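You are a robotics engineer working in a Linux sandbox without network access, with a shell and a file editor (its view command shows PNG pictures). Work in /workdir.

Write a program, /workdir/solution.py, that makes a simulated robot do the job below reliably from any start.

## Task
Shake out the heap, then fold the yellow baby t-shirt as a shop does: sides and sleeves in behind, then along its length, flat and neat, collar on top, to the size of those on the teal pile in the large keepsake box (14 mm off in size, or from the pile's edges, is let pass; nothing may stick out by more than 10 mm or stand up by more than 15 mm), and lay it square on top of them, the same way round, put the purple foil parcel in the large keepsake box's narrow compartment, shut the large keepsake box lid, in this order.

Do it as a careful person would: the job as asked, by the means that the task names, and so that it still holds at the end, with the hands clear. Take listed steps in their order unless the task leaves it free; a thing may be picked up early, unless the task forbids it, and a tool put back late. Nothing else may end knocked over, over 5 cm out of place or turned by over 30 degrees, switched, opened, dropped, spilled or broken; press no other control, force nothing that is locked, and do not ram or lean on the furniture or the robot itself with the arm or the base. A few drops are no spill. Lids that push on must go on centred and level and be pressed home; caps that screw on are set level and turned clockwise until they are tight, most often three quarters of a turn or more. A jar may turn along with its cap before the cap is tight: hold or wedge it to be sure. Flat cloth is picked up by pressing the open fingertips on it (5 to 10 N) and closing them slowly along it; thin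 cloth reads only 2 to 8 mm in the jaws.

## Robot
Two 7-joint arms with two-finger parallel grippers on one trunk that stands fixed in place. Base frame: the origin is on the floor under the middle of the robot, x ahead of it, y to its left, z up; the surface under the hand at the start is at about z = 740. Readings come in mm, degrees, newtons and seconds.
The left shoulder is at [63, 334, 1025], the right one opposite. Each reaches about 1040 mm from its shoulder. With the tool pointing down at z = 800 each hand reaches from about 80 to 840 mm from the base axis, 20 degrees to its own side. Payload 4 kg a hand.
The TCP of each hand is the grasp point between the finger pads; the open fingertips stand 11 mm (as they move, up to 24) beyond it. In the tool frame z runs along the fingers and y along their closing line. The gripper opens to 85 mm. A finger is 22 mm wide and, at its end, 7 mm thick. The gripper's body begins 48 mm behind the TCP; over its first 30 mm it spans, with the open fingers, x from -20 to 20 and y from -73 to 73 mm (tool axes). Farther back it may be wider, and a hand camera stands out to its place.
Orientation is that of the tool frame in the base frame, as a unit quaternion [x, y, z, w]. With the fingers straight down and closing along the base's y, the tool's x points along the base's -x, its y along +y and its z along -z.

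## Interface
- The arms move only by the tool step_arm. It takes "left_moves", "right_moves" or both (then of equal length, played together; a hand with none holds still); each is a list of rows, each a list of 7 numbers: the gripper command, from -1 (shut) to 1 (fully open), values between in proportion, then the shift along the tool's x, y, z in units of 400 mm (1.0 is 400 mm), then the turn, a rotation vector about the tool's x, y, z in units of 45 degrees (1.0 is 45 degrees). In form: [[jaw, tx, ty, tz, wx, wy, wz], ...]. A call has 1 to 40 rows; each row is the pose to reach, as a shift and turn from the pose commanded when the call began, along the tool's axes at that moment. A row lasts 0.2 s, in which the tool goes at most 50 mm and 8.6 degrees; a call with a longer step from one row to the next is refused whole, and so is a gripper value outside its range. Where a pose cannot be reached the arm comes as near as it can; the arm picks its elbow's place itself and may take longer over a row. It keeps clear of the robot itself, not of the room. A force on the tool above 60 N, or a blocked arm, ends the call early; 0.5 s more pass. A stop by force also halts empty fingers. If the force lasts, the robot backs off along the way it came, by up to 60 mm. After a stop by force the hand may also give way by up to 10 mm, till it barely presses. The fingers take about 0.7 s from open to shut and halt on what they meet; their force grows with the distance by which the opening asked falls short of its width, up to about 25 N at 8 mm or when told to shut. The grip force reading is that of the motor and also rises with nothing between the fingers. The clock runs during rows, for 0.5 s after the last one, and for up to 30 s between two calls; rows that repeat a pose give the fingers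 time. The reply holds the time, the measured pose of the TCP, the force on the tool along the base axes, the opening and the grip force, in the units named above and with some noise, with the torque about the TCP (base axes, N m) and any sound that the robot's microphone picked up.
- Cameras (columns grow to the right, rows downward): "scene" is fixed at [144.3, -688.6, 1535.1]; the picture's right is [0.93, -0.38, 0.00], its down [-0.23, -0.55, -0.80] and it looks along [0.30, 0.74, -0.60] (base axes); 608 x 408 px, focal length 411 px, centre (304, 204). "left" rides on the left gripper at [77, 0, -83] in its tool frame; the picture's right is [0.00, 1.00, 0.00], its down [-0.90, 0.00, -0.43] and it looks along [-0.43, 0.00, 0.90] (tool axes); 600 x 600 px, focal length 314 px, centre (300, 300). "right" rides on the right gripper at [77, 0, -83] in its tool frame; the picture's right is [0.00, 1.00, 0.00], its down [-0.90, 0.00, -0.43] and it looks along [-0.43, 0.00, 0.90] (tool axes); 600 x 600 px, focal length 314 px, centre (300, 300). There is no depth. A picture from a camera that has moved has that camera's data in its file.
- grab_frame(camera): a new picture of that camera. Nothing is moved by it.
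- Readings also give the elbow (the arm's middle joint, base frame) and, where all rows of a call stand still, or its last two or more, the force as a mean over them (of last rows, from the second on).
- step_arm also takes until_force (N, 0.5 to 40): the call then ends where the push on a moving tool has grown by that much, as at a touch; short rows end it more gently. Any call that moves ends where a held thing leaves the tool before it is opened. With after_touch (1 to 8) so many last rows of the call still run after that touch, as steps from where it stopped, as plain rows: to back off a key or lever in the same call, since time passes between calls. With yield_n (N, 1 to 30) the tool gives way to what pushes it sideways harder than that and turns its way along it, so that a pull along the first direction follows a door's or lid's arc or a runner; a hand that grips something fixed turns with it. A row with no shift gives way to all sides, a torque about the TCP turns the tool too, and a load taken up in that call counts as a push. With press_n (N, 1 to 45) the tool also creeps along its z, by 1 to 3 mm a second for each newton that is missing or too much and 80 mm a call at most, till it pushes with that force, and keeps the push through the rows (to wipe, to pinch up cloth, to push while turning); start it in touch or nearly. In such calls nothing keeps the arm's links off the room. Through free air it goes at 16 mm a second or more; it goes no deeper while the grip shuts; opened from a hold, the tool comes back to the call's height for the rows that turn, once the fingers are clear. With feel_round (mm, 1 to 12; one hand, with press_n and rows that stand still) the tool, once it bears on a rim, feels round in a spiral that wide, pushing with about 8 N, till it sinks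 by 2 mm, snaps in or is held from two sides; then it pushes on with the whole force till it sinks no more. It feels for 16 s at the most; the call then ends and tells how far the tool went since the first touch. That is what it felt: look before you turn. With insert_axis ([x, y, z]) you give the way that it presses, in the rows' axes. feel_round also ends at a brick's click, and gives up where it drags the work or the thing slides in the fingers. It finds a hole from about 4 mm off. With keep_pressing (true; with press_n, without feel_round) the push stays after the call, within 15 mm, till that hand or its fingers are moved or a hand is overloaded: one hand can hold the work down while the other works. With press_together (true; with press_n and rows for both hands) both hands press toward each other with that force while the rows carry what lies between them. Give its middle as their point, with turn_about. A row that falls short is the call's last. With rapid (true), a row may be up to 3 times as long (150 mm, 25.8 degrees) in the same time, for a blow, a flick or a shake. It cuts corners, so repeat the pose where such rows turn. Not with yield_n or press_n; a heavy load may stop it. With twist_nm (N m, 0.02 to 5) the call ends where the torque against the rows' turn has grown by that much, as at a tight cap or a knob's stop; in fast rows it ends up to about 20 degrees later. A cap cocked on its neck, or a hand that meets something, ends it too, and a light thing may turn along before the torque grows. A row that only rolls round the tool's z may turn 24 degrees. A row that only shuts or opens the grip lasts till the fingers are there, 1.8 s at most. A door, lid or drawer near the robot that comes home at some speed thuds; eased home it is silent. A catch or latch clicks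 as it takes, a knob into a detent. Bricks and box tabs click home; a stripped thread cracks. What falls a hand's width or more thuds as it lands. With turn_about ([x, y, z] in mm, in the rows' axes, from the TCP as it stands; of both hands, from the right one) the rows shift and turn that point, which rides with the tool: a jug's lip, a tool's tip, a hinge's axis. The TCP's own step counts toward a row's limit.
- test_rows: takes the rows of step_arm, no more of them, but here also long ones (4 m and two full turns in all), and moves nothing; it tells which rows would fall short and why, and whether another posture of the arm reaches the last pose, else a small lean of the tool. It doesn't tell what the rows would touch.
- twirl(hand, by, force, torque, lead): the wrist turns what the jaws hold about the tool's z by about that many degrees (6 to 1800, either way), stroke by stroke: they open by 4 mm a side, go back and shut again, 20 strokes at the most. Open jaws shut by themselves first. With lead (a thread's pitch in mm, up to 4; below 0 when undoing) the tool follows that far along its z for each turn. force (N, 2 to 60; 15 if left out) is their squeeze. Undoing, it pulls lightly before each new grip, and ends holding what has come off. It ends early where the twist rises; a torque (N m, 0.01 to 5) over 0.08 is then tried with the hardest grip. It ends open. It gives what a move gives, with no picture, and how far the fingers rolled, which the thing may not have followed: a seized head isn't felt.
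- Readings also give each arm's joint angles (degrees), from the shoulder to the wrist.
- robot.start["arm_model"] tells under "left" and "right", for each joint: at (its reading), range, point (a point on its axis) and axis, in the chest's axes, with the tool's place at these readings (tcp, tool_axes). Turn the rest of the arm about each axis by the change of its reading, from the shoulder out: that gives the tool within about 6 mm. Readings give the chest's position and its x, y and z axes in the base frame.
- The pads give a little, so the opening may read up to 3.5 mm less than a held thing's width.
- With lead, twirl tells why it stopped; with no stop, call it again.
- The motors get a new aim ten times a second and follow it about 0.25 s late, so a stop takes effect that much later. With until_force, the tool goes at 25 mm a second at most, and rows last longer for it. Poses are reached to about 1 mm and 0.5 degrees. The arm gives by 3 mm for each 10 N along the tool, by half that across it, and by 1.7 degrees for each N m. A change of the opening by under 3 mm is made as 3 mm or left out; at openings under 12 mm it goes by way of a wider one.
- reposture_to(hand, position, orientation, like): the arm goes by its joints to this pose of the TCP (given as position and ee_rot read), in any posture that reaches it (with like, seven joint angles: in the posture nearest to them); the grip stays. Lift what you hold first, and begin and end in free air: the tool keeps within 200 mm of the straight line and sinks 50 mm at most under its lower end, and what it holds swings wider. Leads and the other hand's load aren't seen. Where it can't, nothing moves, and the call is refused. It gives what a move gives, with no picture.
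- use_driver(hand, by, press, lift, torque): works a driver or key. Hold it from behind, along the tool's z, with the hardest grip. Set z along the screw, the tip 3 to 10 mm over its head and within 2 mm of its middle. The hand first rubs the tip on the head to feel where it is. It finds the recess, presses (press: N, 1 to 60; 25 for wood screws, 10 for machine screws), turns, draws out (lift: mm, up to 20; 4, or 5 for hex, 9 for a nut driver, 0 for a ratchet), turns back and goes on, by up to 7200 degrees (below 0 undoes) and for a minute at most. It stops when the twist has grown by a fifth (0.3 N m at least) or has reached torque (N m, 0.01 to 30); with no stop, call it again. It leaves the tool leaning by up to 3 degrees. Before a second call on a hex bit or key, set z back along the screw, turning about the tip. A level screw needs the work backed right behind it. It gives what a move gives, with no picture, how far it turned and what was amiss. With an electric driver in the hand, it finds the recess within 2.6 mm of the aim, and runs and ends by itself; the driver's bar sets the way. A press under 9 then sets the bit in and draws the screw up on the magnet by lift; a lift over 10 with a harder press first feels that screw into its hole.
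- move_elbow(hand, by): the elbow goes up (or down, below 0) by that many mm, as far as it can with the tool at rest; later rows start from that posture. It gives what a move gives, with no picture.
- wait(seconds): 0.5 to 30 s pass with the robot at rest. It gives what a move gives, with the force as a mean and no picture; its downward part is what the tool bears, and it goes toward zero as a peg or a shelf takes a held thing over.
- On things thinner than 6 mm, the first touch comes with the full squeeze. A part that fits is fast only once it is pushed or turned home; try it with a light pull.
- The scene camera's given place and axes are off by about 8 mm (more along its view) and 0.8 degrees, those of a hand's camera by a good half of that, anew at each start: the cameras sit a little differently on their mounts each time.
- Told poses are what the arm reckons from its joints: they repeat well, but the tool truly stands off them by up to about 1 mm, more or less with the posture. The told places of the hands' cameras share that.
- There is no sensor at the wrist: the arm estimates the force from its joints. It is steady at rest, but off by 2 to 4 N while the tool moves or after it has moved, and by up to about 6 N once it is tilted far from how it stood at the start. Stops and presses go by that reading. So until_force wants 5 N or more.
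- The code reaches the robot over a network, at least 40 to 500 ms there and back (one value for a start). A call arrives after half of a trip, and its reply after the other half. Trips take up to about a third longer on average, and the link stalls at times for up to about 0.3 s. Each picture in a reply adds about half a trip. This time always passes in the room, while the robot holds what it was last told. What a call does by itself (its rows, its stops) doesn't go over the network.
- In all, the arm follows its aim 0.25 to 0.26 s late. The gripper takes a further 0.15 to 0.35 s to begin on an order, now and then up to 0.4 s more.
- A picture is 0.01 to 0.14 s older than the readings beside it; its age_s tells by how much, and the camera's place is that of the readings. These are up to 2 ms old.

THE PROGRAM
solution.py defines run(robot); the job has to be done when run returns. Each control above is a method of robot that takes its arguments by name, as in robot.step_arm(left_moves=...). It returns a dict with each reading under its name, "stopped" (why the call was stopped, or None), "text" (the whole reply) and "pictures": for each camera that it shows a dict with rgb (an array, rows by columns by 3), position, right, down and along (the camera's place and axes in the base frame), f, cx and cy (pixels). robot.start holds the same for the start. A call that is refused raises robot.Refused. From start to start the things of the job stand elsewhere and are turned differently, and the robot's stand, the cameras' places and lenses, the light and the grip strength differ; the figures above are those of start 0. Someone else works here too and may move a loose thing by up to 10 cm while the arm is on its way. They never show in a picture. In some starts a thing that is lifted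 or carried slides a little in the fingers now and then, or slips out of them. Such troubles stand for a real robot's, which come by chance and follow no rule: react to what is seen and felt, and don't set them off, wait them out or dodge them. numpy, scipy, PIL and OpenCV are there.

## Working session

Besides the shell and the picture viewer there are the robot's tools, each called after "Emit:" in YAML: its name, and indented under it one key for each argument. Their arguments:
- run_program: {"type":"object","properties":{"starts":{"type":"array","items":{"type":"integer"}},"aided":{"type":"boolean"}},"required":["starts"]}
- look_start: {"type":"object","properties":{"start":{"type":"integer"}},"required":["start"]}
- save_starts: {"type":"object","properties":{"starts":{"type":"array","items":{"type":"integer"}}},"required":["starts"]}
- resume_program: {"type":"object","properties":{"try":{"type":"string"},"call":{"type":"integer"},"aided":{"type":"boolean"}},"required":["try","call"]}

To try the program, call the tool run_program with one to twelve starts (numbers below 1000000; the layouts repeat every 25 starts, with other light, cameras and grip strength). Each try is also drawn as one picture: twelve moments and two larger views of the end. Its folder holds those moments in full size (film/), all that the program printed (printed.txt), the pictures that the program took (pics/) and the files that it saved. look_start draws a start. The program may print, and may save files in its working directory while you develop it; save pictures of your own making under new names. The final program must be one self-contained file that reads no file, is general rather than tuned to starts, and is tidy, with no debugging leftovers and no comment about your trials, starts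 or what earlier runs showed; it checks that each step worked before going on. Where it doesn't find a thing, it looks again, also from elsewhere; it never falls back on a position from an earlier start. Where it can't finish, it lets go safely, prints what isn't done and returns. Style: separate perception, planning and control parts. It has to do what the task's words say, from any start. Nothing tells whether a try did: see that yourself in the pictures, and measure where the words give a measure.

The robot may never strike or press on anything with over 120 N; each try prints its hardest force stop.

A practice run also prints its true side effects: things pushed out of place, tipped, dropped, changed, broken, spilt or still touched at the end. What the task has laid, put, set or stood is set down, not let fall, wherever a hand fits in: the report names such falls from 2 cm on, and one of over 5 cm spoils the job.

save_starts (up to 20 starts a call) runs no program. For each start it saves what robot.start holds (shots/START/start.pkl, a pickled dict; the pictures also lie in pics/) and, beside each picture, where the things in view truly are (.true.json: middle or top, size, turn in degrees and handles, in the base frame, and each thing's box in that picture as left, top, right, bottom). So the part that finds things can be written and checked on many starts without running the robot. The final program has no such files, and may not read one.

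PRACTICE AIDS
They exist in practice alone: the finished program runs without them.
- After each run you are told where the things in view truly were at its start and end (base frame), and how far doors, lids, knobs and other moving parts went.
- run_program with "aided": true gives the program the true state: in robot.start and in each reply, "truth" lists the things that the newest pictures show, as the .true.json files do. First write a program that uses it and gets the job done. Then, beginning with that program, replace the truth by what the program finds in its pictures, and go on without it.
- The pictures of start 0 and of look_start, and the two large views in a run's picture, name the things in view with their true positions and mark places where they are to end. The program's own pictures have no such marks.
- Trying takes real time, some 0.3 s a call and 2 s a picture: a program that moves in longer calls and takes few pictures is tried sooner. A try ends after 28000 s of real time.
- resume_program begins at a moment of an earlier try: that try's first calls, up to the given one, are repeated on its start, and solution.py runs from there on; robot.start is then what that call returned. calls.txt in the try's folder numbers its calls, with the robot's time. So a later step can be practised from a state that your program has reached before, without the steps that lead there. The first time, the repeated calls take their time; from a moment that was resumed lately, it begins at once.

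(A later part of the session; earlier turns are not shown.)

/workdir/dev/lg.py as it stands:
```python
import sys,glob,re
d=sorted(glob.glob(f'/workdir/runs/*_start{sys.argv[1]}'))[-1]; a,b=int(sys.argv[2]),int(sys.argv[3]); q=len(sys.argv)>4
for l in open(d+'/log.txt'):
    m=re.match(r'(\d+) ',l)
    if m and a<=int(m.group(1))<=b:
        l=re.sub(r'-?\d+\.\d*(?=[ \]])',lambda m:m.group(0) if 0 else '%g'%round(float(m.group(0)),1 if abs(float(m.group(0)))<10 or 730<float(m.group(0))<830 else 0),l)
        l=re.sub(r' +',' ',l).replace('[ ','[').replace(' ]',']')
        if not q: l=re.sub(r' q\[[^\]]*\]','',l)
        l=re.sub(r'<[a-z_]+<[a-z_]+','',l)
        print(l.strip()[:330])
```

View /workdir/view/a.png

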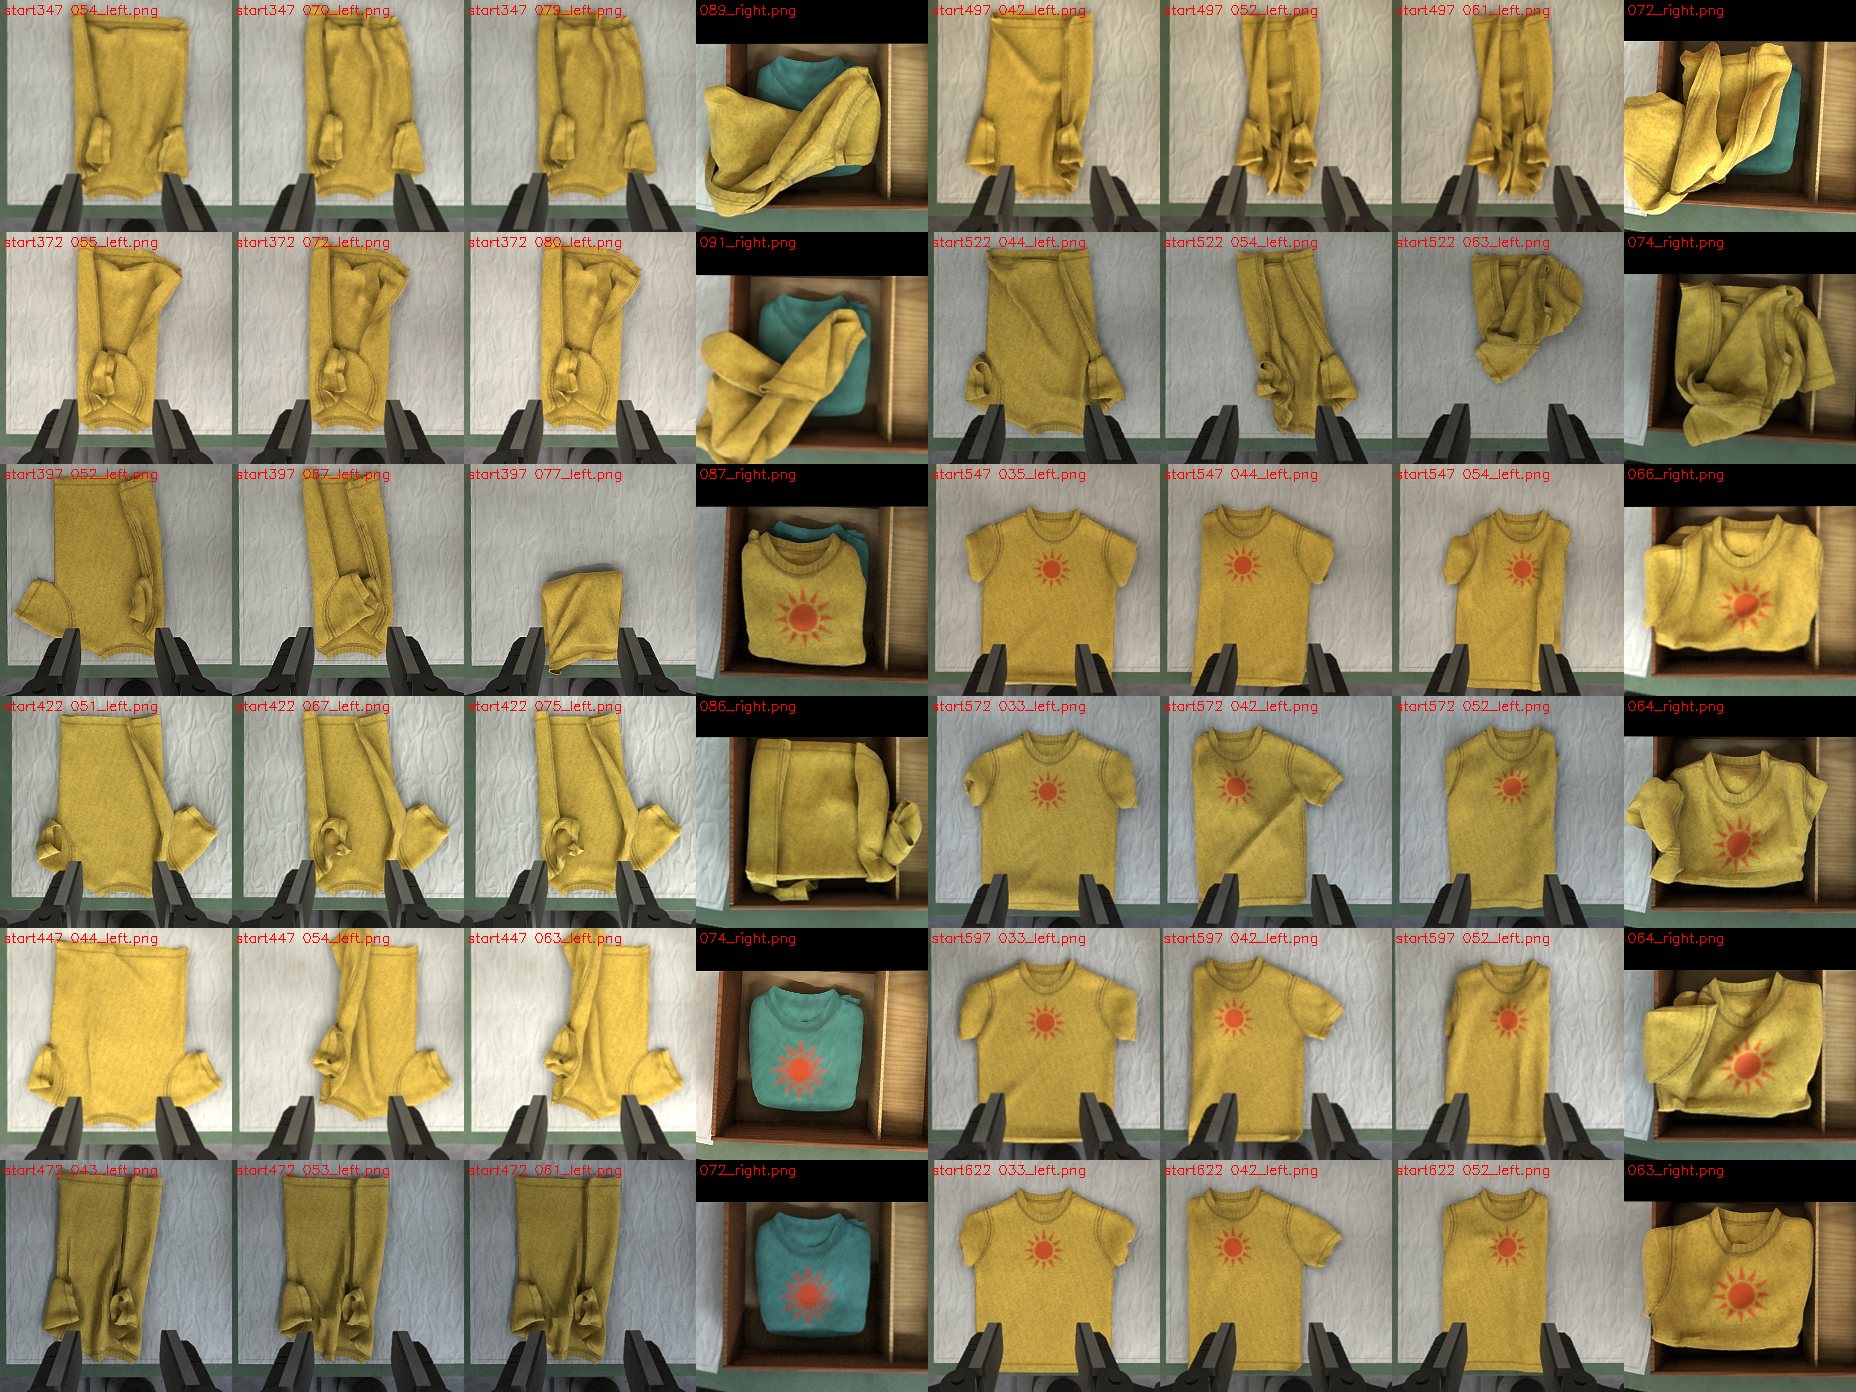

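```bash
cd /workdir/dev; python3 lg.py 3033 83 90 | cut -c1-120; python3 lg.py 3003 80 86 | cut -c1-120; python3 lg.py 3135 79 92 | cut -c1-330; sed -n 83,88p ../runs/012_start3033/calls.txt; grep -h "reach" ../runs/012_start3135/log.txt | grep -o '!!.*' | cut -c1-250; for n in 3067 3093 3296; do grep "take_cloth<fold_in_half" ../runs/012_start$n/log.txt | sed -E 's/ q\[[^]]*\]//g; s/ +/ /g; s/<[a-z_<]*//' | cut -c1-230 | sed -n 2p; done
```

```text
83 [233|1226] send step 8 l[410 -48 1143 8.2 7.8 -0.1] F[-0.3 -1 0.2] w85 el8 g0.1 r[340 -408 1171 -20 0.1 0.3] F[-0.5 -
84 [233|1227] inspect PIC left
85 [236|1231] send step 5 l[422 -28 923 9.5 7.9 -8.2] F[0.2 -1.3 2.4] w85 el7 g0.1 r[340 -408 1171 -20 0.1 0.3] F[-0.4 -
86 [236|1232] inspect PIC left
87 [238|1235] send step 2 l[422 -78 922 9.6 8.1 7.8] F[1.4 -1.5 1] w85 el19 g0 r[340 -408 1171 -20 0.1 0.3] F[-1.1 -0.7 
88 [238|1236] inspect PIC left
89 [243|1242] take_cloth step 14 l[640 42 799.6 99 0 -0.3] F[-0.3 -1.7 -1.4] w34 el53 g0 r[662 -82 802.2 -81 0.3 0] F[-0
90 [245|1244] take_cloth move 0 r[662 -82 802.3 -81 0.2 -0.1] F[-0.5 0.1 0.1] w34 el37 g0
80 [223|1355] send step 8 l[467 258 1143 0 8.3 0.1] F[0.9 -1.1 -1.3] w85 el9 g0.1 r[340 -230 1170 -20 0.4 0.2] F[-0.3 1.
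81 [223|1356] inspect PIC left
82 [225|1358] send step 5 l[516 280 922 0.6 8.1 -8.1] F[0.6 -0.6 -1.3] w85 el24 g0 r[340 -230 1170 -20 0.4 0.3] F[0.6 1.
83 [225|1359] inspect PIC left
84 [226|1360] send step 2 l[515 228 922 0.7 8.2 8.1] F[0.6 -0.4 -1.3] w85 el59 g0.1 r[340 -230 1170 -20 0.4 0.2] F[0.7 0
85 [226|1361] inspect PIC left
86 [231|1364] take_cloth step 15 l[740.7 318 799.7 -89 0.1 -0.1] F[0.7 -1 -0.5] w34 el10 g0 r[743.5 196 802.4 -109 11 33
79 [220|1345] send step 8 l[464 313 1143 0.3 8.5 -0.1] F[-1.8 1 0.7] w85 el8 g0 r[340 -230 1170 -20 -0.1 0.4] F[2.3 0.3 0.4] w85 el1 g0.1
80 [220|1346] inspect PIC left
81 [222|1348] send step 5 l[478 354 920 -7.9 7.9 -8.1] F[1.3 2.3 1.6] w85 el23 g0 r[340 -230 1170 -20 -0.1 0.4] F[2.2 0.8 0.4] w85 el1 g0
82 [222|1349] inspect PIC left
83 [224|1350] send step 2 l[478 303 922 -7.8 8.2 7.8] F[-1.8 1 0.9] w85 el56 g0.1 r[340 -230 1170 -20 -0.1 0.2] F[2.2 1.8 0.3] w85 el1 g0
84 [224|1351] inspect PIC left
85 [228|1357] take_cloth step 16 l[716 360 801.3 -98 0.2 -0] F[0.5 1.3 -0.5] w34 el4 g0.1 r[696 240 802.1 -118 14 27] F[0.4 -0.8 2.6] w34 el8 g0
86 [233|1396] take_cloth step 10 l[717 361 743.5 -98 0.2 -0.2] F[-2.7 3.7 9.1] w1.7 el5 g42 r[697 242 746.7 -118 14 27] F[-1.1 1.1 4.7] w1.7 el7 g42
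87 [237|1431] fold_in_half step 16 l[428 400 777.9 -98 22 -12] F[1.7 0 -0.3] w1.7 el125 g42 r[419 278 794.5 -118 36 23] F[1.6 -0.5 2.2] w1.7 el139 g42 !! right hand out of reach, approached as far as the arm can: row 15 (row 15: the arm would meet the robot's body; short by 18 mm and 1 degrees)
88 [239|1450] step 1 l[428 402 776.5 -98 22 -12] F[1.3 -0.2 0] w60 el125 g0 r[419 279 794.6 -118 36 24] F[1.9 -0.6 2.2] w60 el140 g0
89 [240|1457] step 2 l[428 402 807.1 -98 22 -12] F[-1.5 1 -0.6] w60 el115 g0.1 r[419 279 794.6 -118 36 24] F[1.6 -0.4 1.4] w60 el140 g0.1 !! right hand out of reach, approached as far as the arm can: row 1 (row 1: the arm would meet the robot's body; short by 30 mm and 0 degrees)
90 [242|1462] send move 0 l[428 401 806.5 -98 22 -12] F[-1.3 1.4 -0.1] w60 el107 g0.1 !! left hand out of reach, approached as far as the arm can: row 1
91 [243|1464] send move 0 r[419 279 794.6 -118 36 24] F[1.6 -0.4 1.3] w60 el140 g0.1 !! right hand out of reach, approached as far as the arm can: row 1
92 [248|1469] send step 19 l[421 569 923 15 7.9 -0.1] F[0.3 -0.8 0.5] w85 el29 g0.1 r[341 -230 1170 -20 0.1 0.1] F[0.5 -1.4 0.4] w85 el11 g0.2
83 233.4 s step_arm
84 233.6 s grab_frame
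85 235.9 s step_arm
86 236.1 s grab_frame
87 238.1 s step_arm
88 238.3 s grab_frame
!! right hand out of reach, approached as far as the arm can: row 15 (row 15: the arm would meet the robot's body; short by 18.0 mm and 1.0 degrees)
!! right hand out of reach, approached as far as the arm can: row 1 (row 1: the arm would meet the robot's body; short by 30.0 mm and 0.0 degrees)
!! left hand out of reach, approached as far as the arm can: row 1
!! right hand out of reach, approached as far as the arm can: row 1
105 [287|1614] take_cloth move 0 l[721. 201.4 800.3 89.8 0.1 0.1] F[ 1.1 -0.5 -0.8] w34.5 el36 g0.0 
85 [230|1392] take_cloth step 10 l[680.5 304.4 741.8 -88.1 0.2 -0.3] F[-2. -0.3 6. ] w1.5 el11 g27.5 r[686.5 180.9 744.7 -97.6 3.5 24.7] F[-0.3 0.4 3.5] w0.0 el9 g23.0 
133 [403|2606] take_cloth step 10 l[777.4 215.5 744.5 0.6 5.4 -0.4] F[-1.2 -4.8 8.4] w2.1 el4 g40.2 r[777.1 91.8 746.8 0.9 25.1 0.4] F[ 1.1 -1.6 7.7] w0.0 el24 g31.8 
```

```bash
cd /workdir/dev; for d in ../runs/012_*; do n=${d##*start}; echo "== $n ask $(( 39 - (n-3000)/25 % 4 ))"; grep -E "^[0-9]+ \[[^ ]* (move_parcel|send<move_parcel)" $d/log.txt | grep -v PIC | sed -E 's/.*step ([0-9]+) /\1 /; s/\[[^]]*\]//g; s/ F / /g; s/ el[0-9]+ q//g; s/; the comm.*//; s/stopped in row//; s/the force on the tool changed.*/touch/; s/ +/ /g' | head -9 | tr '\n' '|' | cut -c1-330; echo; done
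```

```text
== 3003 ask 39
14 l w75.2 g0.0 r w75.2 g0.0 |3 l w75.2 g0.0 |1 l w39.6 g1.0 |5 l w39.6 g1.2 |16 l w39.6 g1.0 r w75.2 g0.0 |2 l w39.6 g0.9 |19 l w39.6 g1.1 STOP 19 (left hand): touch|1 l w46.0 g0.1 |6 l w46.4 g0.1 |

== 3033 ask 38
13 l w74.9 g0.0 r w75.1 g0.0 |116 send<move_parcel<stow_parcel move 0 l w74.9 g0.0 |3 r w75.1 g0.0 |1 r w38.4 g0.1 STOP 1 (right hand): the held thing left the tool|

== 3067 ask 37
10 l w74.8 g0.2 r w74.8 g0.1 |115 send<move_parcel<stow_parcel move 0 l w74.8 g0.1 |3 l w74.8 g0.0 |1 l w39.1 g4.4 |5 l w39.1 g4.9 |17 l w39.1 g5.1 r w74.8 g0.0 |121 send<move_parcel<stow_parcel move 0 r w74.8 g0.0 |2 l w39.1 g4.7 |19 l w39.1 g4.9 STOP 19 (left hand): touch|

== 3093 ask 36
3 l w75.1 g0.1 r w74.8 g0.0 |3 l w75.1 g0.0 |1 l w38.8 g7.7 |5 l w38.8 g6.8 |18 l w38.8 g7.4 r w74.8 g0.1 |2 l w38.8 g7.3 |19 l w38.8 g7.4 STOP 19 (left hand): touch|1 l w45.2 g0.1 |6 l w46.4 g0.0 |

== 3101 ask 39
9 l w75.1 g0.0 r w75.1 g0.1 |3 l w75.1 g0.1 |1 l w40.0 g0.6 |5 l w39.1 g0.0 |18 l w39.1 g0.0 r w75.1 g0.1 |191 send<move_parcel<stow_parcel move 0 l w39.1 g0.1 |2 l w39.1 g0.1 |19 l w39.1 g0.0 STOP 12 (left hand): touch|1 l w46.1 g0.1 |

== 3135 ask 38
6 l w75.1 g0.0 r w75.1 g0.1 |3 l w75.1 g0.0 |1 l w38.0 g0.1 |5 l w38.0 g0.0 STOP 1 (left hand): the held thing left the tool|

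== 3170 ask 37
114 send<move_parcel<stow_parcel move 0 l w85.1 g0.1 |8 l w75.2 g0.1 r w75.2 g0.1 |3 l w75.2 g0.0 |1 l w38.8 g4.9 |5 l w38.8 g5.2 |18 l w38.8 g4.7 r w75.2 g0.2 |2 l w38.8 g4.2 |19 l w38.8 g4.5 STOP 13 (left hand): touch|1 l w45.6 g0.0 |

== 3177 ask 36
116 send<move_parcel<stow_parcel move 0 l w84.8 g0.0 |3 l w74.8 g0.1 r w75.2 g0.0 |118 send<move_parcel<stow_parcel move 0 l w74.8 g0.0 |3 l w74.8 g0.1 |1 l w38.8 g8.0 |5 l w38.8 g7.9 |8 l w38.8 g7.9 r w75.2 g0.0 |2 l w38.8 g7.2 |19 l w38.8 g8.4 STOP 18 (left hand): touch|

== 3204 ask 39
9 l w75.2 g0.1 r w75.2 g0.0 |3 l w75.2 g0.1 |1 l w39.6 g0.7 |5 l w39.6 g1.0 |7 l w39.6 g0.6 r w75.2 g0.0 |2 l w39.6 g0.8 |19 l w39.6 g1.6 |1 l w45.6 g0.0 |6 l w45.6 g0.1 |

== 3234 ask 38
15 l w75.2 g0.0 r w75.2 g0.1 |3 l w75.2 g0.1 |1 l w38.3 g16.1 |5 l w38.0 g0.0 STOP 3 (left hand): the held thing left the tool|

== 3263 ask 37
3 l w75.1 g0.0 r w75.1 g0.0 |3 l w77.1 g3.4 |1 l w37.1 g0.1 |5 l w37.1 g0.0 |8 l w37.1 g0.1 r w75.1 g0.0 |2 l w37.1 g0.0 |19 l w37.1 g0.0 |1 l w46.4 g0.0 |6 l w46.4 g0.0 |

== 3296 ask 36
15 l w75.1 g0.1 r w74.9 g0.1 |142 send<move_parcel<stow_parcel move 0 l w75.1 g0.1 |3 l w75.1 g0.1 |1 l w38.7 g7.7 |5 l w38.7 g8.0 |17 l w38.7 g8.4 r w74.9 g0.0 |148 send<move_parcel<stow_parcel move 0 l w38.7 g7.9 |2 l w38.7 g8.6 |19 l w38.7 g7.9 STOP 19 (left hand): touch|
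```

```bash
cd /workdir; wc -l src/*.py dev/*.py | tail -60; cat src/p0_head.py; cat src/p4_job.py
```

```text
   415 src/p4_job.py
  1494 dev/S.py
     7 dev/build.py
    20 dev/clr.py
   115 dev/ctl.py
    96 dev/dry.py
     9 dev/dryv.py
     9 dev/e1.py
   145 dev/e2.py
    62 dev/e3.py
   173 dev/e4.py
    49 dev/e5.py
     8 dev/e6.py
    15 dev/ed.py
    42 dev/exp005.py
    56 dev/exp006.py
   126 dev/exp007.py
    23 dev/exp010.py
    40 dev/fake.py
    30 dev/geo.py
    35 dev/kin.py
    12 dev/lastpics.py
    10 dev/lg.py
    15 dev/looks.py
    17 dev/mont.py
    22 dev/rr.py
     8 dev/show.py
     9 dev/summ.py
     8 dev/sv.py
    19 dev/t1.py
    20 dev/t10.py
    30 dev/t11.py
    15 dev/t12.py
     7 dev/t12e.py
    11 dev/t13.py
    13 dev/t14.py
    46 dev/t15.py
    20 dev/t16.py
    29 dev/t17.py
    18 dev/t2.py
     7 dev/t20.py
    13 dev/t21.py
    11 dev/t22.py
    10 dev/t23.py
    13 dev/t24.py
     9 dev/t25.py
    12 dev/t26.py
    19 dev/t27.py
     8 dev/t28.py
    11 dev/t29.py
    22 dev/t3.py
    16 dev/t4.py
    14 dev/t5.py
    10 dev/t6.py
     9 dev/t7.py
    18 dev/t8.py
    15 dev/t9.py
    57 dev/tail.py
    27 dev/v.py
  4678 total
"""Shake out and fold the yellow t-shirt, lay it on the pile in the keepsake box, put the
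parcel in the narrow compartment and shut the lid.

Units are mm and degrees, in the base frame.  The parts are: geometry, perception (pictures to
places), planning (places to collision-free hand paths), control (paths to robot calls), and
the job, which strings them together and checks each step.
"""
from contextlib import suppress
from dataclasses import dataclass
from itertools import combinations, permutations, product

import cv2
import numpy as np
from scipy.ndimage import distance_transform_edt, map_coordinates
from scipy.optimize import least_squares, minimize
from scipy.signal import find_peaks
from scipy.spatial.transform import Rotation

HANDS = ('left', 'right')
SIDE = {'left': 1, 'right': -1}
OTHER = {'left': 'right', 'right': 'left'}
UP = np.array([0., 0., 1.])

NOMINAL_TABLE = 740.
BOX_HALF = np.array([120.5, 138.3])     # front to hinge, side to side
BOX_HEIGHT = 84.
BOX_WALL = 6.
SLOT_OFFSET = -101.                   # middle of the narrow compartment, across the box
SLOT_FLOOR = 42.
DIVIDER_OFFSET = -68.
DIVIDER_HEIGHT = 64.
LID_LENGTH = 242.
LID_THICKNESS = 20.
LID_OPEN = 102.
PILE_HEIGHT = 44.
PILE_SIZE = np.array([178., 163.])    # collar to fold, side to side
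PARCEL_SIZE = np.array([90., 40., 36.])
SHIRT_LENGTH = 355.
SHIRT_WIDTH = 257.
SHIRT_SPAN = 400.


class Setback(Exception):
    """A step did not go as planned."""


# ======================================================================================
# Geometry
# ======================================================================================

def wrap(angle, period=360.):
    return (angle + period / 2) % period - period / 2


def heading(angle):
    """Level unit vector(s) of a compass angle."""
    a = np.radians(angle)
    return np.stack([np.cos(a), np.sin(a), np.zeros_like(a)], -1)


def bearing(v):
    v = np.asarray(v, float)
    return np.degrees(np.arctan2(v[..., 1], v[..., 0]))


def length(v):
    return np.linalg.norm(v, axis=-1)


def unit(v):
    return v / np.maximum(length(v), 1e-9)[..., None]


@dataclass
class Frame:
    """A level frame: u runs along its yaw, v to the left of that."""
    origin: np.ndarray
    yaw: float

    @property
    def axes(self):
        return np.array([heading(self.yaw), heading(self.yaw + 90.), UP])

    def at(self, u, v, height=0.):
        return self.origin + np.stack(np.broadcast_arrays(u, v, height), -1) @ self.axes

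    def local(self, points):
        return (np.asarray(points) - self.origin) @ self.axes.T


def lid_point(box, out, across, angle=LID_OPEN, above=0.):
    """A point of the lid, `out` from the hinge and `above` its underside."""
    c, s = np.cos(np.radians(angle)), np.sin(np.radians(angle))
    return box.at(BOX_HALF[0] - out * c + above * s, across, BOX_HEIGHT + out * s + above * c)


# ======================================================================================
# The job
# ======================================================================================

STATIONS = ((400., 365., 490., 0.), (450., 365., 410., 80.), (450., 250., 410., -80.),
            (430., 600., 450., 40.), (580., 400., 470., 0.), (400., 170., 500., -20.))
FOLD = dict(press=3.5, parcel=38.,
            lay=dict(inset=9., skew=0., opening=38., release=(24., 40., 0.)),
            corner=dict(inset=9., skew=0., opening=32., lean0=0., lean1=0., drop=9., sum=154., release=(24., 35., 0.)),
            sleeve=dict(inset=17., skew=0., opening=32., lean0=0., lean1=0., drop=11., sum=168., release=(24., 40., 0.)),
            half=dict(inset=11., skew=0., v=62., opening=34., lean1=0., drop=14., sum=375., release=(24., 35., 0.)),
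            pile=dict(inset=12., skew=0., v=62., opening=44., height=3., lean0=0., end=-68., release=(30., 10., 3.)))


class Job:
    def __init__(self, robot):
        self.table = NOMINAL_TABLE
        self.planner = Planner(robot.start, Room(self.table))
        self.hands = Hands(robot, self.planner)
        self.bounds = self.box = self.pile = self.parcel = self.shirt = self.lane = None

    # ---- looking -----------------------------------------------------------------------

    def furnish(self, parcel=True, **box_state):
        self.planner.room = Room(self.table, self.box, self.parcel if parcel else None, **box_state)

    def send(self, hand, goal, opening=None, beside=None, later=()):
        """One hand goes to a pose, and the other out of its way, also for its later poses."""
        parking = self.planner.parking(OTHER[hand], goal if beside is None else beside, [goal, *later])
        self.hands.travel({hand: goal, OTHER[hand]: parking}, opening)

    def nearer_hand(self, point):
        return 'left' if point[1] > 0 else 'right'

    def inspect(self, hand, target, distance, sight=-UP, roll=None):
        self.send(hand, self.planner.viewpoint(hand, target, distance, sight, roll), WIDE_OPEN, target)
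        return self.hands.look(hand)

    def overviews(self):
        """Pictures of the whole table, more of them each time they are asked for."""
        views = {hand: [] for hand in HANDS}
        for count, (x, y, height, roll) in enumerate(STATIONS, 1):
            goals = {hand: pose((x, SIDE[hand] * y, self.table + height), SIDE[hand] * roll, 11., 0.) for hand in HANDS}
            self.hands.travel(goals, WIDE_OPEN)
            for hand in HANDS:
                views[hand].append(self.hands.look(hand))
            if count >= 3:
                yield views

    def on_table(self, point):
        near, far, right, left = self.bounds
        return near - 20. < point[0] < far and right < point[1] < left

    def parcel_in(self, pictures):
        found = (find_parcel(p, self.table, lambda at: self.on_table(at) and not inside_box(self.box, at))
                 for p in pictures)
        return next((parcel for parcel in found if parcel is not None), None)

    def survey(self):
        """Find the table, box, shirt and parcel, and learn how the cameras sit."""
        x, y, height, roll = STATIONS[0]
        for hand in HANDS:
            self.hands.reposture(hand, pose((x, SIDE[hand] * y, self.table + height), roll, 11.))
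        for views in self.overviews():
            pictures = views['left'] + views['right']
            self.bounds, self.box = find_table(pictures, self.table), locate_box(pictures, self.table)
            if self.bounds and self.box:
                self.parcel, self.shirt = self.parcel_in(pictures), locate_shirt(pictures, self.table, self.bounds, self.box)
                if self.parcel and self.shirt is not None:
                    break
        else:
            raise Setback('the box, the shirt and the parcel were not all found')
        self.furnish()
        self.choose_lane()
        for hand, target, roll in (('right', self.shirt, None), ('right', self.shirt, 60.),
                                   ('left', self.parcel.origin, None), ('left', self.lane.at(250., 0.), 0.)):
            views[hand].append(self.inspect(hand, target, 310., roll=roll))
        self.feel_table()
        for hand in HANDS:
            self.hands.mount[hand] = calibrate_mount([p.raw for p in views[hand]], self.table)
        self.parcel = self.parcel_in([Picture(p.raw, self.hands.mount['left']) for p in views['left'][::-1]]) or self.parcel
        self.measure_box()
        self.choose_lane()

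    def choose_lane(self):
        self.lane = plan_lane(self.table, self.bounds[0], self.box, self.parcel, self.hands.robot.start)

    def feel_table(self):
        hand, spot = 'left', self.lane.at(200., 0., 25.)
        self.hands.travel({hand: pose(spot + 30. * UP, self.lane.yaw)}, 0.)
        above = self.hands.pose[hand]
        self.hands.follow({hand: [shifted(above, -35. * UP)]})
        height = self.hands.touch_down(hand, 40.)
        self.hands.follow({hand: [above]})
        if height is None:
            raise Setback('the table was not felt')
        self.table = height

    def box_view(self, distance=400.):
        return self.inspect('right', self.box.at(-10., 0., BOX_HEIGHT), distance, roll=self.box.yaw)

    def measure_box(self):
        """Place box and pile exactly, wherever they stand by now."""
        for distance in (400., 460., 360., 500.):
            picture = self.box_view(distance)
            rough = locate_box([picture], self.table)
            box = rough and refine_box(picture, rough)
            pile = box and find_pile(picture, box)
            self.box = box or rough or self.box
            self.furnish()
            if pile and length(box.origin - picture.place * [1, 1, 0] - self.table * UP) < 160.:
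                self.pile = pile
                return
        raise Setback('the box and its pile could not be measured')

    def shirt_outline(self):
        """The shirt's outline, wherever it lies."""
        for _ in range(4):
            in_lane = length(self.shirt - self.lane.at(230., 0.)) < 170.
            if in_lane:
                pictures = [self.inspect('left', self.lane.at(235., 0.), 520., roll=self.lane.yaw)]
            else:
                hand = self.nearer_hand(self.shirt - self.box.origin)
                pictures = [self.inspect(hand, self.shirt, 350., sight) for sight in (-UP, .35 * heading(60.) - UP)]
            found = locate_shirt(pictures, self.table, self.bounds, self.box)
            if found is None:
                found = next((at for views in self.overviews() if (at := locate_shirt(
                    views['left'] + views['right'], self.table, self.bounds, self.box)) is not None), None)
                if found is None:
                    break
                self.shirt = found
                continue
            footprint = Footprint(pictures, found, self.bounds, self.box)
            if footprint.cut_off:
                pictures.append(self.inspect('left' if in_lane else hand, footprint.middle - 40. * heading(0.), 570.))
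                footprint = Footprint(pictures, found, self.bounds, self.box)
            self.shirt = footprint.middle
            return footprint
        raise Setback('the shirt was not found')

    # ---- shaking out -------------------------------------------------------------------

    def take_cloth(self, options, opening, press=None):
        """Pinch the cloth with the hands that have options; returns their runs of poses."""
        grips, cost = self.planner.choose(options, opening)
        if cost > Planner.HOPELESS:
            raise Setback('the cloth lies out of reach')
        goals = {hand: shifted(run[0], HOVER * UP) for hand, run in grips.items()}
        for hand, run in grips.items():
            goals.setdefault(OTHER[hand], self.planner.parking(OTHER[hand], run[0], run))
        self.hands.travel(goals, opening)
        for deeper in (0., 1.5):
            if self.hands.pinch({hand: run[0] for hand, run in grips.items()}, opening, FOLD['press'] + deeper):
                return grips
            self.hands.release(grips, opening, rise=40.)
        raise Setback('the cloth slipped from the pinch')

    def hang_by(self, cuff, inward):
        """Lift the shirt by a cuff with the right hand and hang it where the left can get at it."""
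        options = self.planner.grip_options('right', [cuff + 10. * heading(inward)], [inward - 18., inward + 162.], 90., 40., 12.)
        grip = self.take_cloth({'right': options}, 40.)['right'][0]
        hang = np.array([max(self.bounds[0] + 135., 420.), np.clip(self.lane.origin[1] - 50., -60., 150.), self.table + 510.])
        if hang[1] < self.box.at(0., BOX_HALF[1])[1] + 80.:
            hang[0] = min(hang[0], self.box.at(-30., BOX_HALF[1])[0])
        way = [shifted(grip, (-20., 0., 160.))]
        for v, height, roll, lean, toward in ((-BOX_HALF[1] - 130., 470., grip[3], 30., 0.), (0., 540., 60., 55., 40.)):
            point = self.box.at(-40., v, height)
            if grip[1] - 60. < point[1] < hang[1] - 80.:
                way.append(pose(point, roll, lean, toward))
        way.append(pose(hang, 90., 55., 75.))
        self.hands.carry({'right': way, 'left': [self.planner.parking('left', hang, way)] * len(way)}, (15., 15., 15., 15., 12., 12.), 45.)
        if not self.hands.holds_cloth('right'):
            raise Setback('the shirt slipped from the hand')

    def catch_other_cuff(self):
        """With the left hand, take the low end of the hanging shirt that is likeliest to be a cuff."""
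        grip = self.hands.pose['right'][:3]
        views = plan_side_views(self.planner, grip)
        for depth in (20., 40., 55.):
            pictures = []
            for view in views:
                self.hands.travel({'left': view}, WIDE_OPEN)
                pictures.append(self.hands.look('left'))
            tips = hanging_tips(pictures, grip)
            if not tips:
                continue
            goal = withdrawn(np.r_[max(tips, key=lambda tip: tip[0] + tip[1]) + 26. * UP, view[3:]], -depth)
            self.hands.opening['left'] = 60.
            self.hands.carry({'left': [withdrawn(goal, 100.), goal]}, (0., 0., 0., 4., 4., 4.), 30.)
            with suppress(Setback):
                self.hands.set_jaws(['left'], 0.)
            if self.hands.holds_cloth('left'):
                return
            self.hands.follow({'left': [withdrawn(self.hands.pose['left'], 120.)]}, 30., 60.)
        raise Setback('the hanging shirt was not caught')

    def shake_and_lay(self, held, lifts, lays, release=(38., 12., 3.)):
        """Raise the shirt between both hands, shake it and draw it flat onto the lane, away from the robot."""
        half = length(self.hands.pose['left'][:3] - self.hands.pose['right'][:3]) / 2

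        def ways(steps):
            return {hand: [np.r_[self.lane.at(u, SIDE[hand] * half, height), held[hand][3:]] for u, height in steps]
                    for hand in HANDS}

        self.hands.carry(ways(lifts), (0., 0., 0., 12., 14., 14.))
        self.hands.shake(heading(self.lane.yaw))
        self.hands.carry(ways(lays), (0., 0., 0., 12., 14., 14.))
        self.shirt = self.lane.at(230., 0.)
        self.hands.release(HANDS, release[0], release[1] * heading(self.lane.yaw) + release[2] * UP)

    def lay_by_cuffs(self, cuff, inward):
        self.hang_by(cuff, inward)
        self.catch_other_cuff()
        held = {hand: pose(UP, self.lane.yaw - SIDE[hand] * 90., 18.) for hand in HANDS}
        self.shake_and_lay(held, [(145., 410.)], [(10., 360.), (30., 290.), (245., 65.), (288., 25.), (297., 10.)])

    def lay_by_hem(self, hem, width):
        F = FOLD['lay']
        corners = sorted(hem.at(F['inset'], np.array([1., -1.]) * (width / 2 - 16.)), key=lambda p: -self.lane.local(p)[1])
        across = bearing(corners[0] - corners[1])
        options = {hand: self.planner.grip_options(hand, [corner], [across + 180. * (hand == 'left') + SIDE[hand] * F['skew'], across + 180. * (hand == 'right') + SIDE[hand] * F['skew']])
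                   for hand, corner in zip(HANDS, corners)}
        grips = self.take_cloth(options, F['opening'])
        held = {hand: turned(run[0], UP, wrap(self.lane.yaw + 90. - across)) for hand, run in grips.items()}
        self.shake_and_lay(held, [(np.mean(self.lane.local(corners)[:, 0]) / 2 + 80., 160.), (145., 390.)],
                           [(15., 380.), (35., 310.), (315., 50.), (375., 20.), (390., 7.)], F['release'])

    def spread_shirt(self):
        """Shake the shirt out till it lies flat on its face with the collar toward the robot."""
        for attempt in range(10):
            footprint = self.shirt_outline()
            hem, width = find_hem(footprint) or (None, None)
            face_up = footprint.print_area > 60
            hem_away = hem is not None and abs(wrap(hem.yaw - self.lane.yaw)) > 90.
            try:
                if hem is None:
                    cuff = heap_cuffs(footprint)[0]
                    self.lay_by_cuffs(cuff, bearing(footprint.middle - cuff))
                elif hem_away and face_up:
                    cuff = hem.at(*extreme(footprint, hem, .3, -1.))
                    self.lay_by_cuffs(cuff, bearing(footprint.middle - cuff))
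                elif hem_away and (flat := FlatShirt(footprint, hem)).misfit < 14. + attempt and flat.length > 330.:
                    return flat
                else:
                    self.lay_by_hem(hem, width)
            except Setback:
                self.put_down_cloth()
        raise Setback('the shirt could not be spread flat')

    # ---- folding -----------------------------------------------------------------------

    def turn_over(self, frame, start, end, F):
        """One hand pinches an edge at (u, v) and turns it over to another place."""
        points = [frame.at(*start), frame.at(*end)]
        onward = unit(points[1] - points[0])
        options = {}
        for hand in HANDS:
            runs, costs = self.planner.grip_options(hand, points, [frame.yaw + F['skew'], frame.yaw + 180. + F['skew']], 45., stiffness=14.)
            lean = runs[:, 0, 4:] @ onward[:2]
            options[hand] = runs, costs + ((lean - F['lean0']) ** 2 - lean ** 2) / 22. ** 2 + (F['lean0'] / 22.) ** 2
        hand = min(HANDS, key=lambda h: self.planner.choose({h: options[h]}, F['opening'])[1] + (h == 'right'))
        a, b = self.take_cloth({hand: options[hand]}, F['opening'])[hand]
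        self.hands.carry({hand: flip_arc(a, b, F['drop'], F['lean1'])}, (0., 0., 0., 0., 18., 18.), 25.)
        self.hands.release([hand], F['release'][0], F['release'][1] * onward + F['release'][2] * UP)

    def fold_side(self, frame, side, footprint):
        F = FOLD['corner']
        u, v = extreme(footprint, frame, 1., side)
        v -= side * F['inset']
        self.turn_over(frame, (u - 17., v), (u - 17., side * F['sum'] - v), F)
        F = FOLD['sleeve']
        u, v = extreme(self.shirt_outline(), frame, 0., side, (30., 200.))
        v -= side * F['inset']
        self.turn_over(frame, (u + 12., v), (u + 12., side * F['sum'] - v), F)

    def fold_in_half(self, frame, footprint):
        F = FOLD['half']
        u = np.mean([extreme(footprint, frame, 1., .3 * side)[0] for side in (1, -1)]) - F['inset']
        options = self.planner.pair_options(frame, [(u, F['v']), (F['sum'] - u, F['v'])], F['skew'])
        grips = self.take_cloth(options, F['opening'])
        self.hands.carry({hand: flip_arc(*run, F['drop'], F['lean1']) for hand, run in grips.items()}, (0., 0., 0., 0., 18., 18.), 32.)
        self.hands.release(HANDS, F['release'][0], -F['release'][1] * heading(frame.yaw) + F['release'][2] * UP)

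    def fold_shirt(self, flat):
        frame, footprint = flat.frame, flat.footprint
        for side in (-1, 1):
            self.fold_side(frame, side, footprint)
            footprint = self.shirt_outline()
        frame = strip_frame(footprint, frame)
        self.fold_in_half(frame, footprint)
        return frame

    def lay_on_pile(self, frame):
        """Lift the folded shirt by its fold and draw it onto the pile, so that its front comes up."""
        F = FOLD['pile']
        self.measure_box()
        footprint = self.shirt_outline()
        fold = extreme(footprint, frame, 1., 0.)[0]
        frame = Frame(frame.at(0., 0., F['height']), frame.yaw)
        steps = ((20., 240., 20.), (75., 190., 25.), (65., 160., 25.), (-10., 100., 20.), (F['end'] + 8., 45., 20.), (F['end'], 20., 20.))
        options = self.planner.pair_options(frame, [(fold - F['inset'], F['v'])], F['skew'])
        for hand, (runs, costs) in options.items():
            laying = [turned(runs, self.pile.at(u, SIDE[hand] * F['v'], height), wrap(self.pile.yaw - frame.yaw),
                             lean * heading(self.pile.yaw)) for u, height, lean in steps]
            runs[:, 0, 4:] -= F['lean0'] * frame.axes[0, :2]
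            options[hand] = np.concatenate([runs, *laying], 1), costs
        self.furnish(hollow=True)
        grips = self.take_cloth(options, F['opening'])
        ways = {hand: [shifted(run[0], frame.axes.T @ (u, 0., height)) for u, height in ((-16., 50.), (-80., 170.), (-80., 280.))] + list(run[1:])
                for hand, run in grips.items()}
        self.hands.carry(ways, (0., 0., 0., 8., 12., 12.), 32.)
        self.hands.release(HANDS, F['release'][0], -F['release'][1] * heading(self.pile.yaw) + F['release'][2] * UP, 90.)
        self.furnish()
        self.box_view()

    def stack_shirt(self):
        self.lay_on_pile(self.fold_shirt(self.spread_shirt()))

    # ---- parcel and lid ----------------------------------------------------------------

    def slot(self):
        return Frame(self.box.at(0., SLOT_OFFSET + 1.5, SLOT_FLOOR), self.box.yaw)

    def measure_parcel(self):
        """Look at the parcel closely, wherever it lies by now."""
        for distance in (300., 480.):
            seen = self.parcel_in([self.inspect(self.nearer_hand(self.parcel.origin + (0., 100., 0.)), self.parcel.origin, distance)])
            if seen:
                return seen
        seen = next(filter(None, (self.parcel_in(views['left'] + views['right']) for views in self.overviews())), None)
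        if seen is None:
            raise Setback('the parcel was not found')
        return seen

    def move_parcel(self, hand, pick, place):
        self.furnish(parcel=False)
        self.send(hand, shifted(pick, HOVER * UP), 75.)
        self.hands.look(hand)
        self.hands.follow({hand: [pick]}, 20.)
        self.hands.set_jaws([hand], FOLD['parcel'])
        if abs(self.hands.width(hand) - PARCEL_SIZE[1]) > 6.:
            raise Setback('the parcel was missed')
        self.hands.follow({hand: [shifted(pick, 130. * UP)]}, 30.)
        self.send(hand, shifted(place, 80. * UP))
        self.hands.look(hand)
        self.hands.follow({hand: [shifted(place, 46. * UP)]}, 20.)
        height = self.hands.touch_down(hand, 56.)
        self.hands.set_jaws([hand], PARCEL_SIZE[1] + 6.)
        self.hands.follow({hand: [shifted(place, 80. * UP)]}, 15.)

    def stow_parcel(self):
        for attempt in range(6):
            self.parcel = self.measure_parcel()
            self.furnish(parcel=False)
            relay = Frame(self.lane.at(190., -60.), self.lane.yaw)
            plans = [(*plan_transfer(self.planner, hand, self.parcel, target), hand, target is relay)
                     for hand in HANDS for target in (self.slot(), relay)]
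            (pick, place), _, hand, relayed = min(plans, key=lambda plan: plan[1] + 5. * plan[3])
            self.move_parcel(hand, pick, place)
            if relayed:
                self.parcel = relay
                self.furnish()
                continue
            self.parcel = None
            self.box_view()
            return
        raise Setback('the parcel could not be put in')

    def shut_lid(self):
        self.planner.room = Room(self.table)
        hand, way = plan_lid(self.planner, self.box)
        self.furnish()
        self.send(hand, way[0], 60., self.box.origin, way[1:])
        self.hands.follow({hand: way[1:2]}, 20.)
        self.hands.set_jaws([hand], LID_JAWS)
        self.hands.follow({hand: way[2:-2]}, 22.)
        self.hands.follow({hand: way[-2:]}, 10.)
        self.furnish(lid=False)
        self.box_view()

    # ---- setbacks ----------------------------------------------------------------------

    def put_down_cloth(self):
        """After a setback, lay what the hands still hold on the lane, and let go."""
        self.furnish()
        self.hands.wait(.5)
        aloft = [hand for hand in HANDS if self.hands.opening[hand] == 0 and self.hands.holds_cloth(hand)
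                 and self.hands.pose[hand][2] > self.table + 70.]
        if aloft:
            hand, here = aloft[0], self.hands.pose[aloft[0]]
            way = [self.planner.arms[hand].unwound(pose(self.lane.at(u, 0., height), self.lane.yaw - SIDE[hand] * 45.))
                   for u, height in ((120., 470.), (90., 330.), (290., 60.), (320., 15.))]
            self.hands.set_jaws([OTHER[hand]], 40.)
            self.hands.travel({hand: np.r_[here[:2], max(here[2], way[0][2]), here[3:]],
                               OTHER[hand]: self.planner.parking(OTHER[hand], self.lane.origin, way)})
            self.hands.travel({hand: way[0]})
            self.hands.carry({hand: way[1:]})
            self.shirt = self.lane.at(230., 0.)
        low = [hand for hand in HANDS if self.hands.pose[hand][2] < self.table + 120. or self.hands.opening[hand] == 0]
        if low:
            self.hands.release(low, 40.)


def run(robot):
    job = Job(robot)
    steps = [('looking over the table', job.survey), ('folding the shirt onto the pile', job.stack_shirt),
             ('putting the parcel in', job.stow_parcel), ('shutting the lid', job.shut_lid)]
    for done, (_, step) in enumerate(steps):
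        try:
            step()
        except Setback as setback:
            print(f"Stopped, as {setback}. Not done: {'; '.join(name for name, _ in steps[done:])}.")
            return
```

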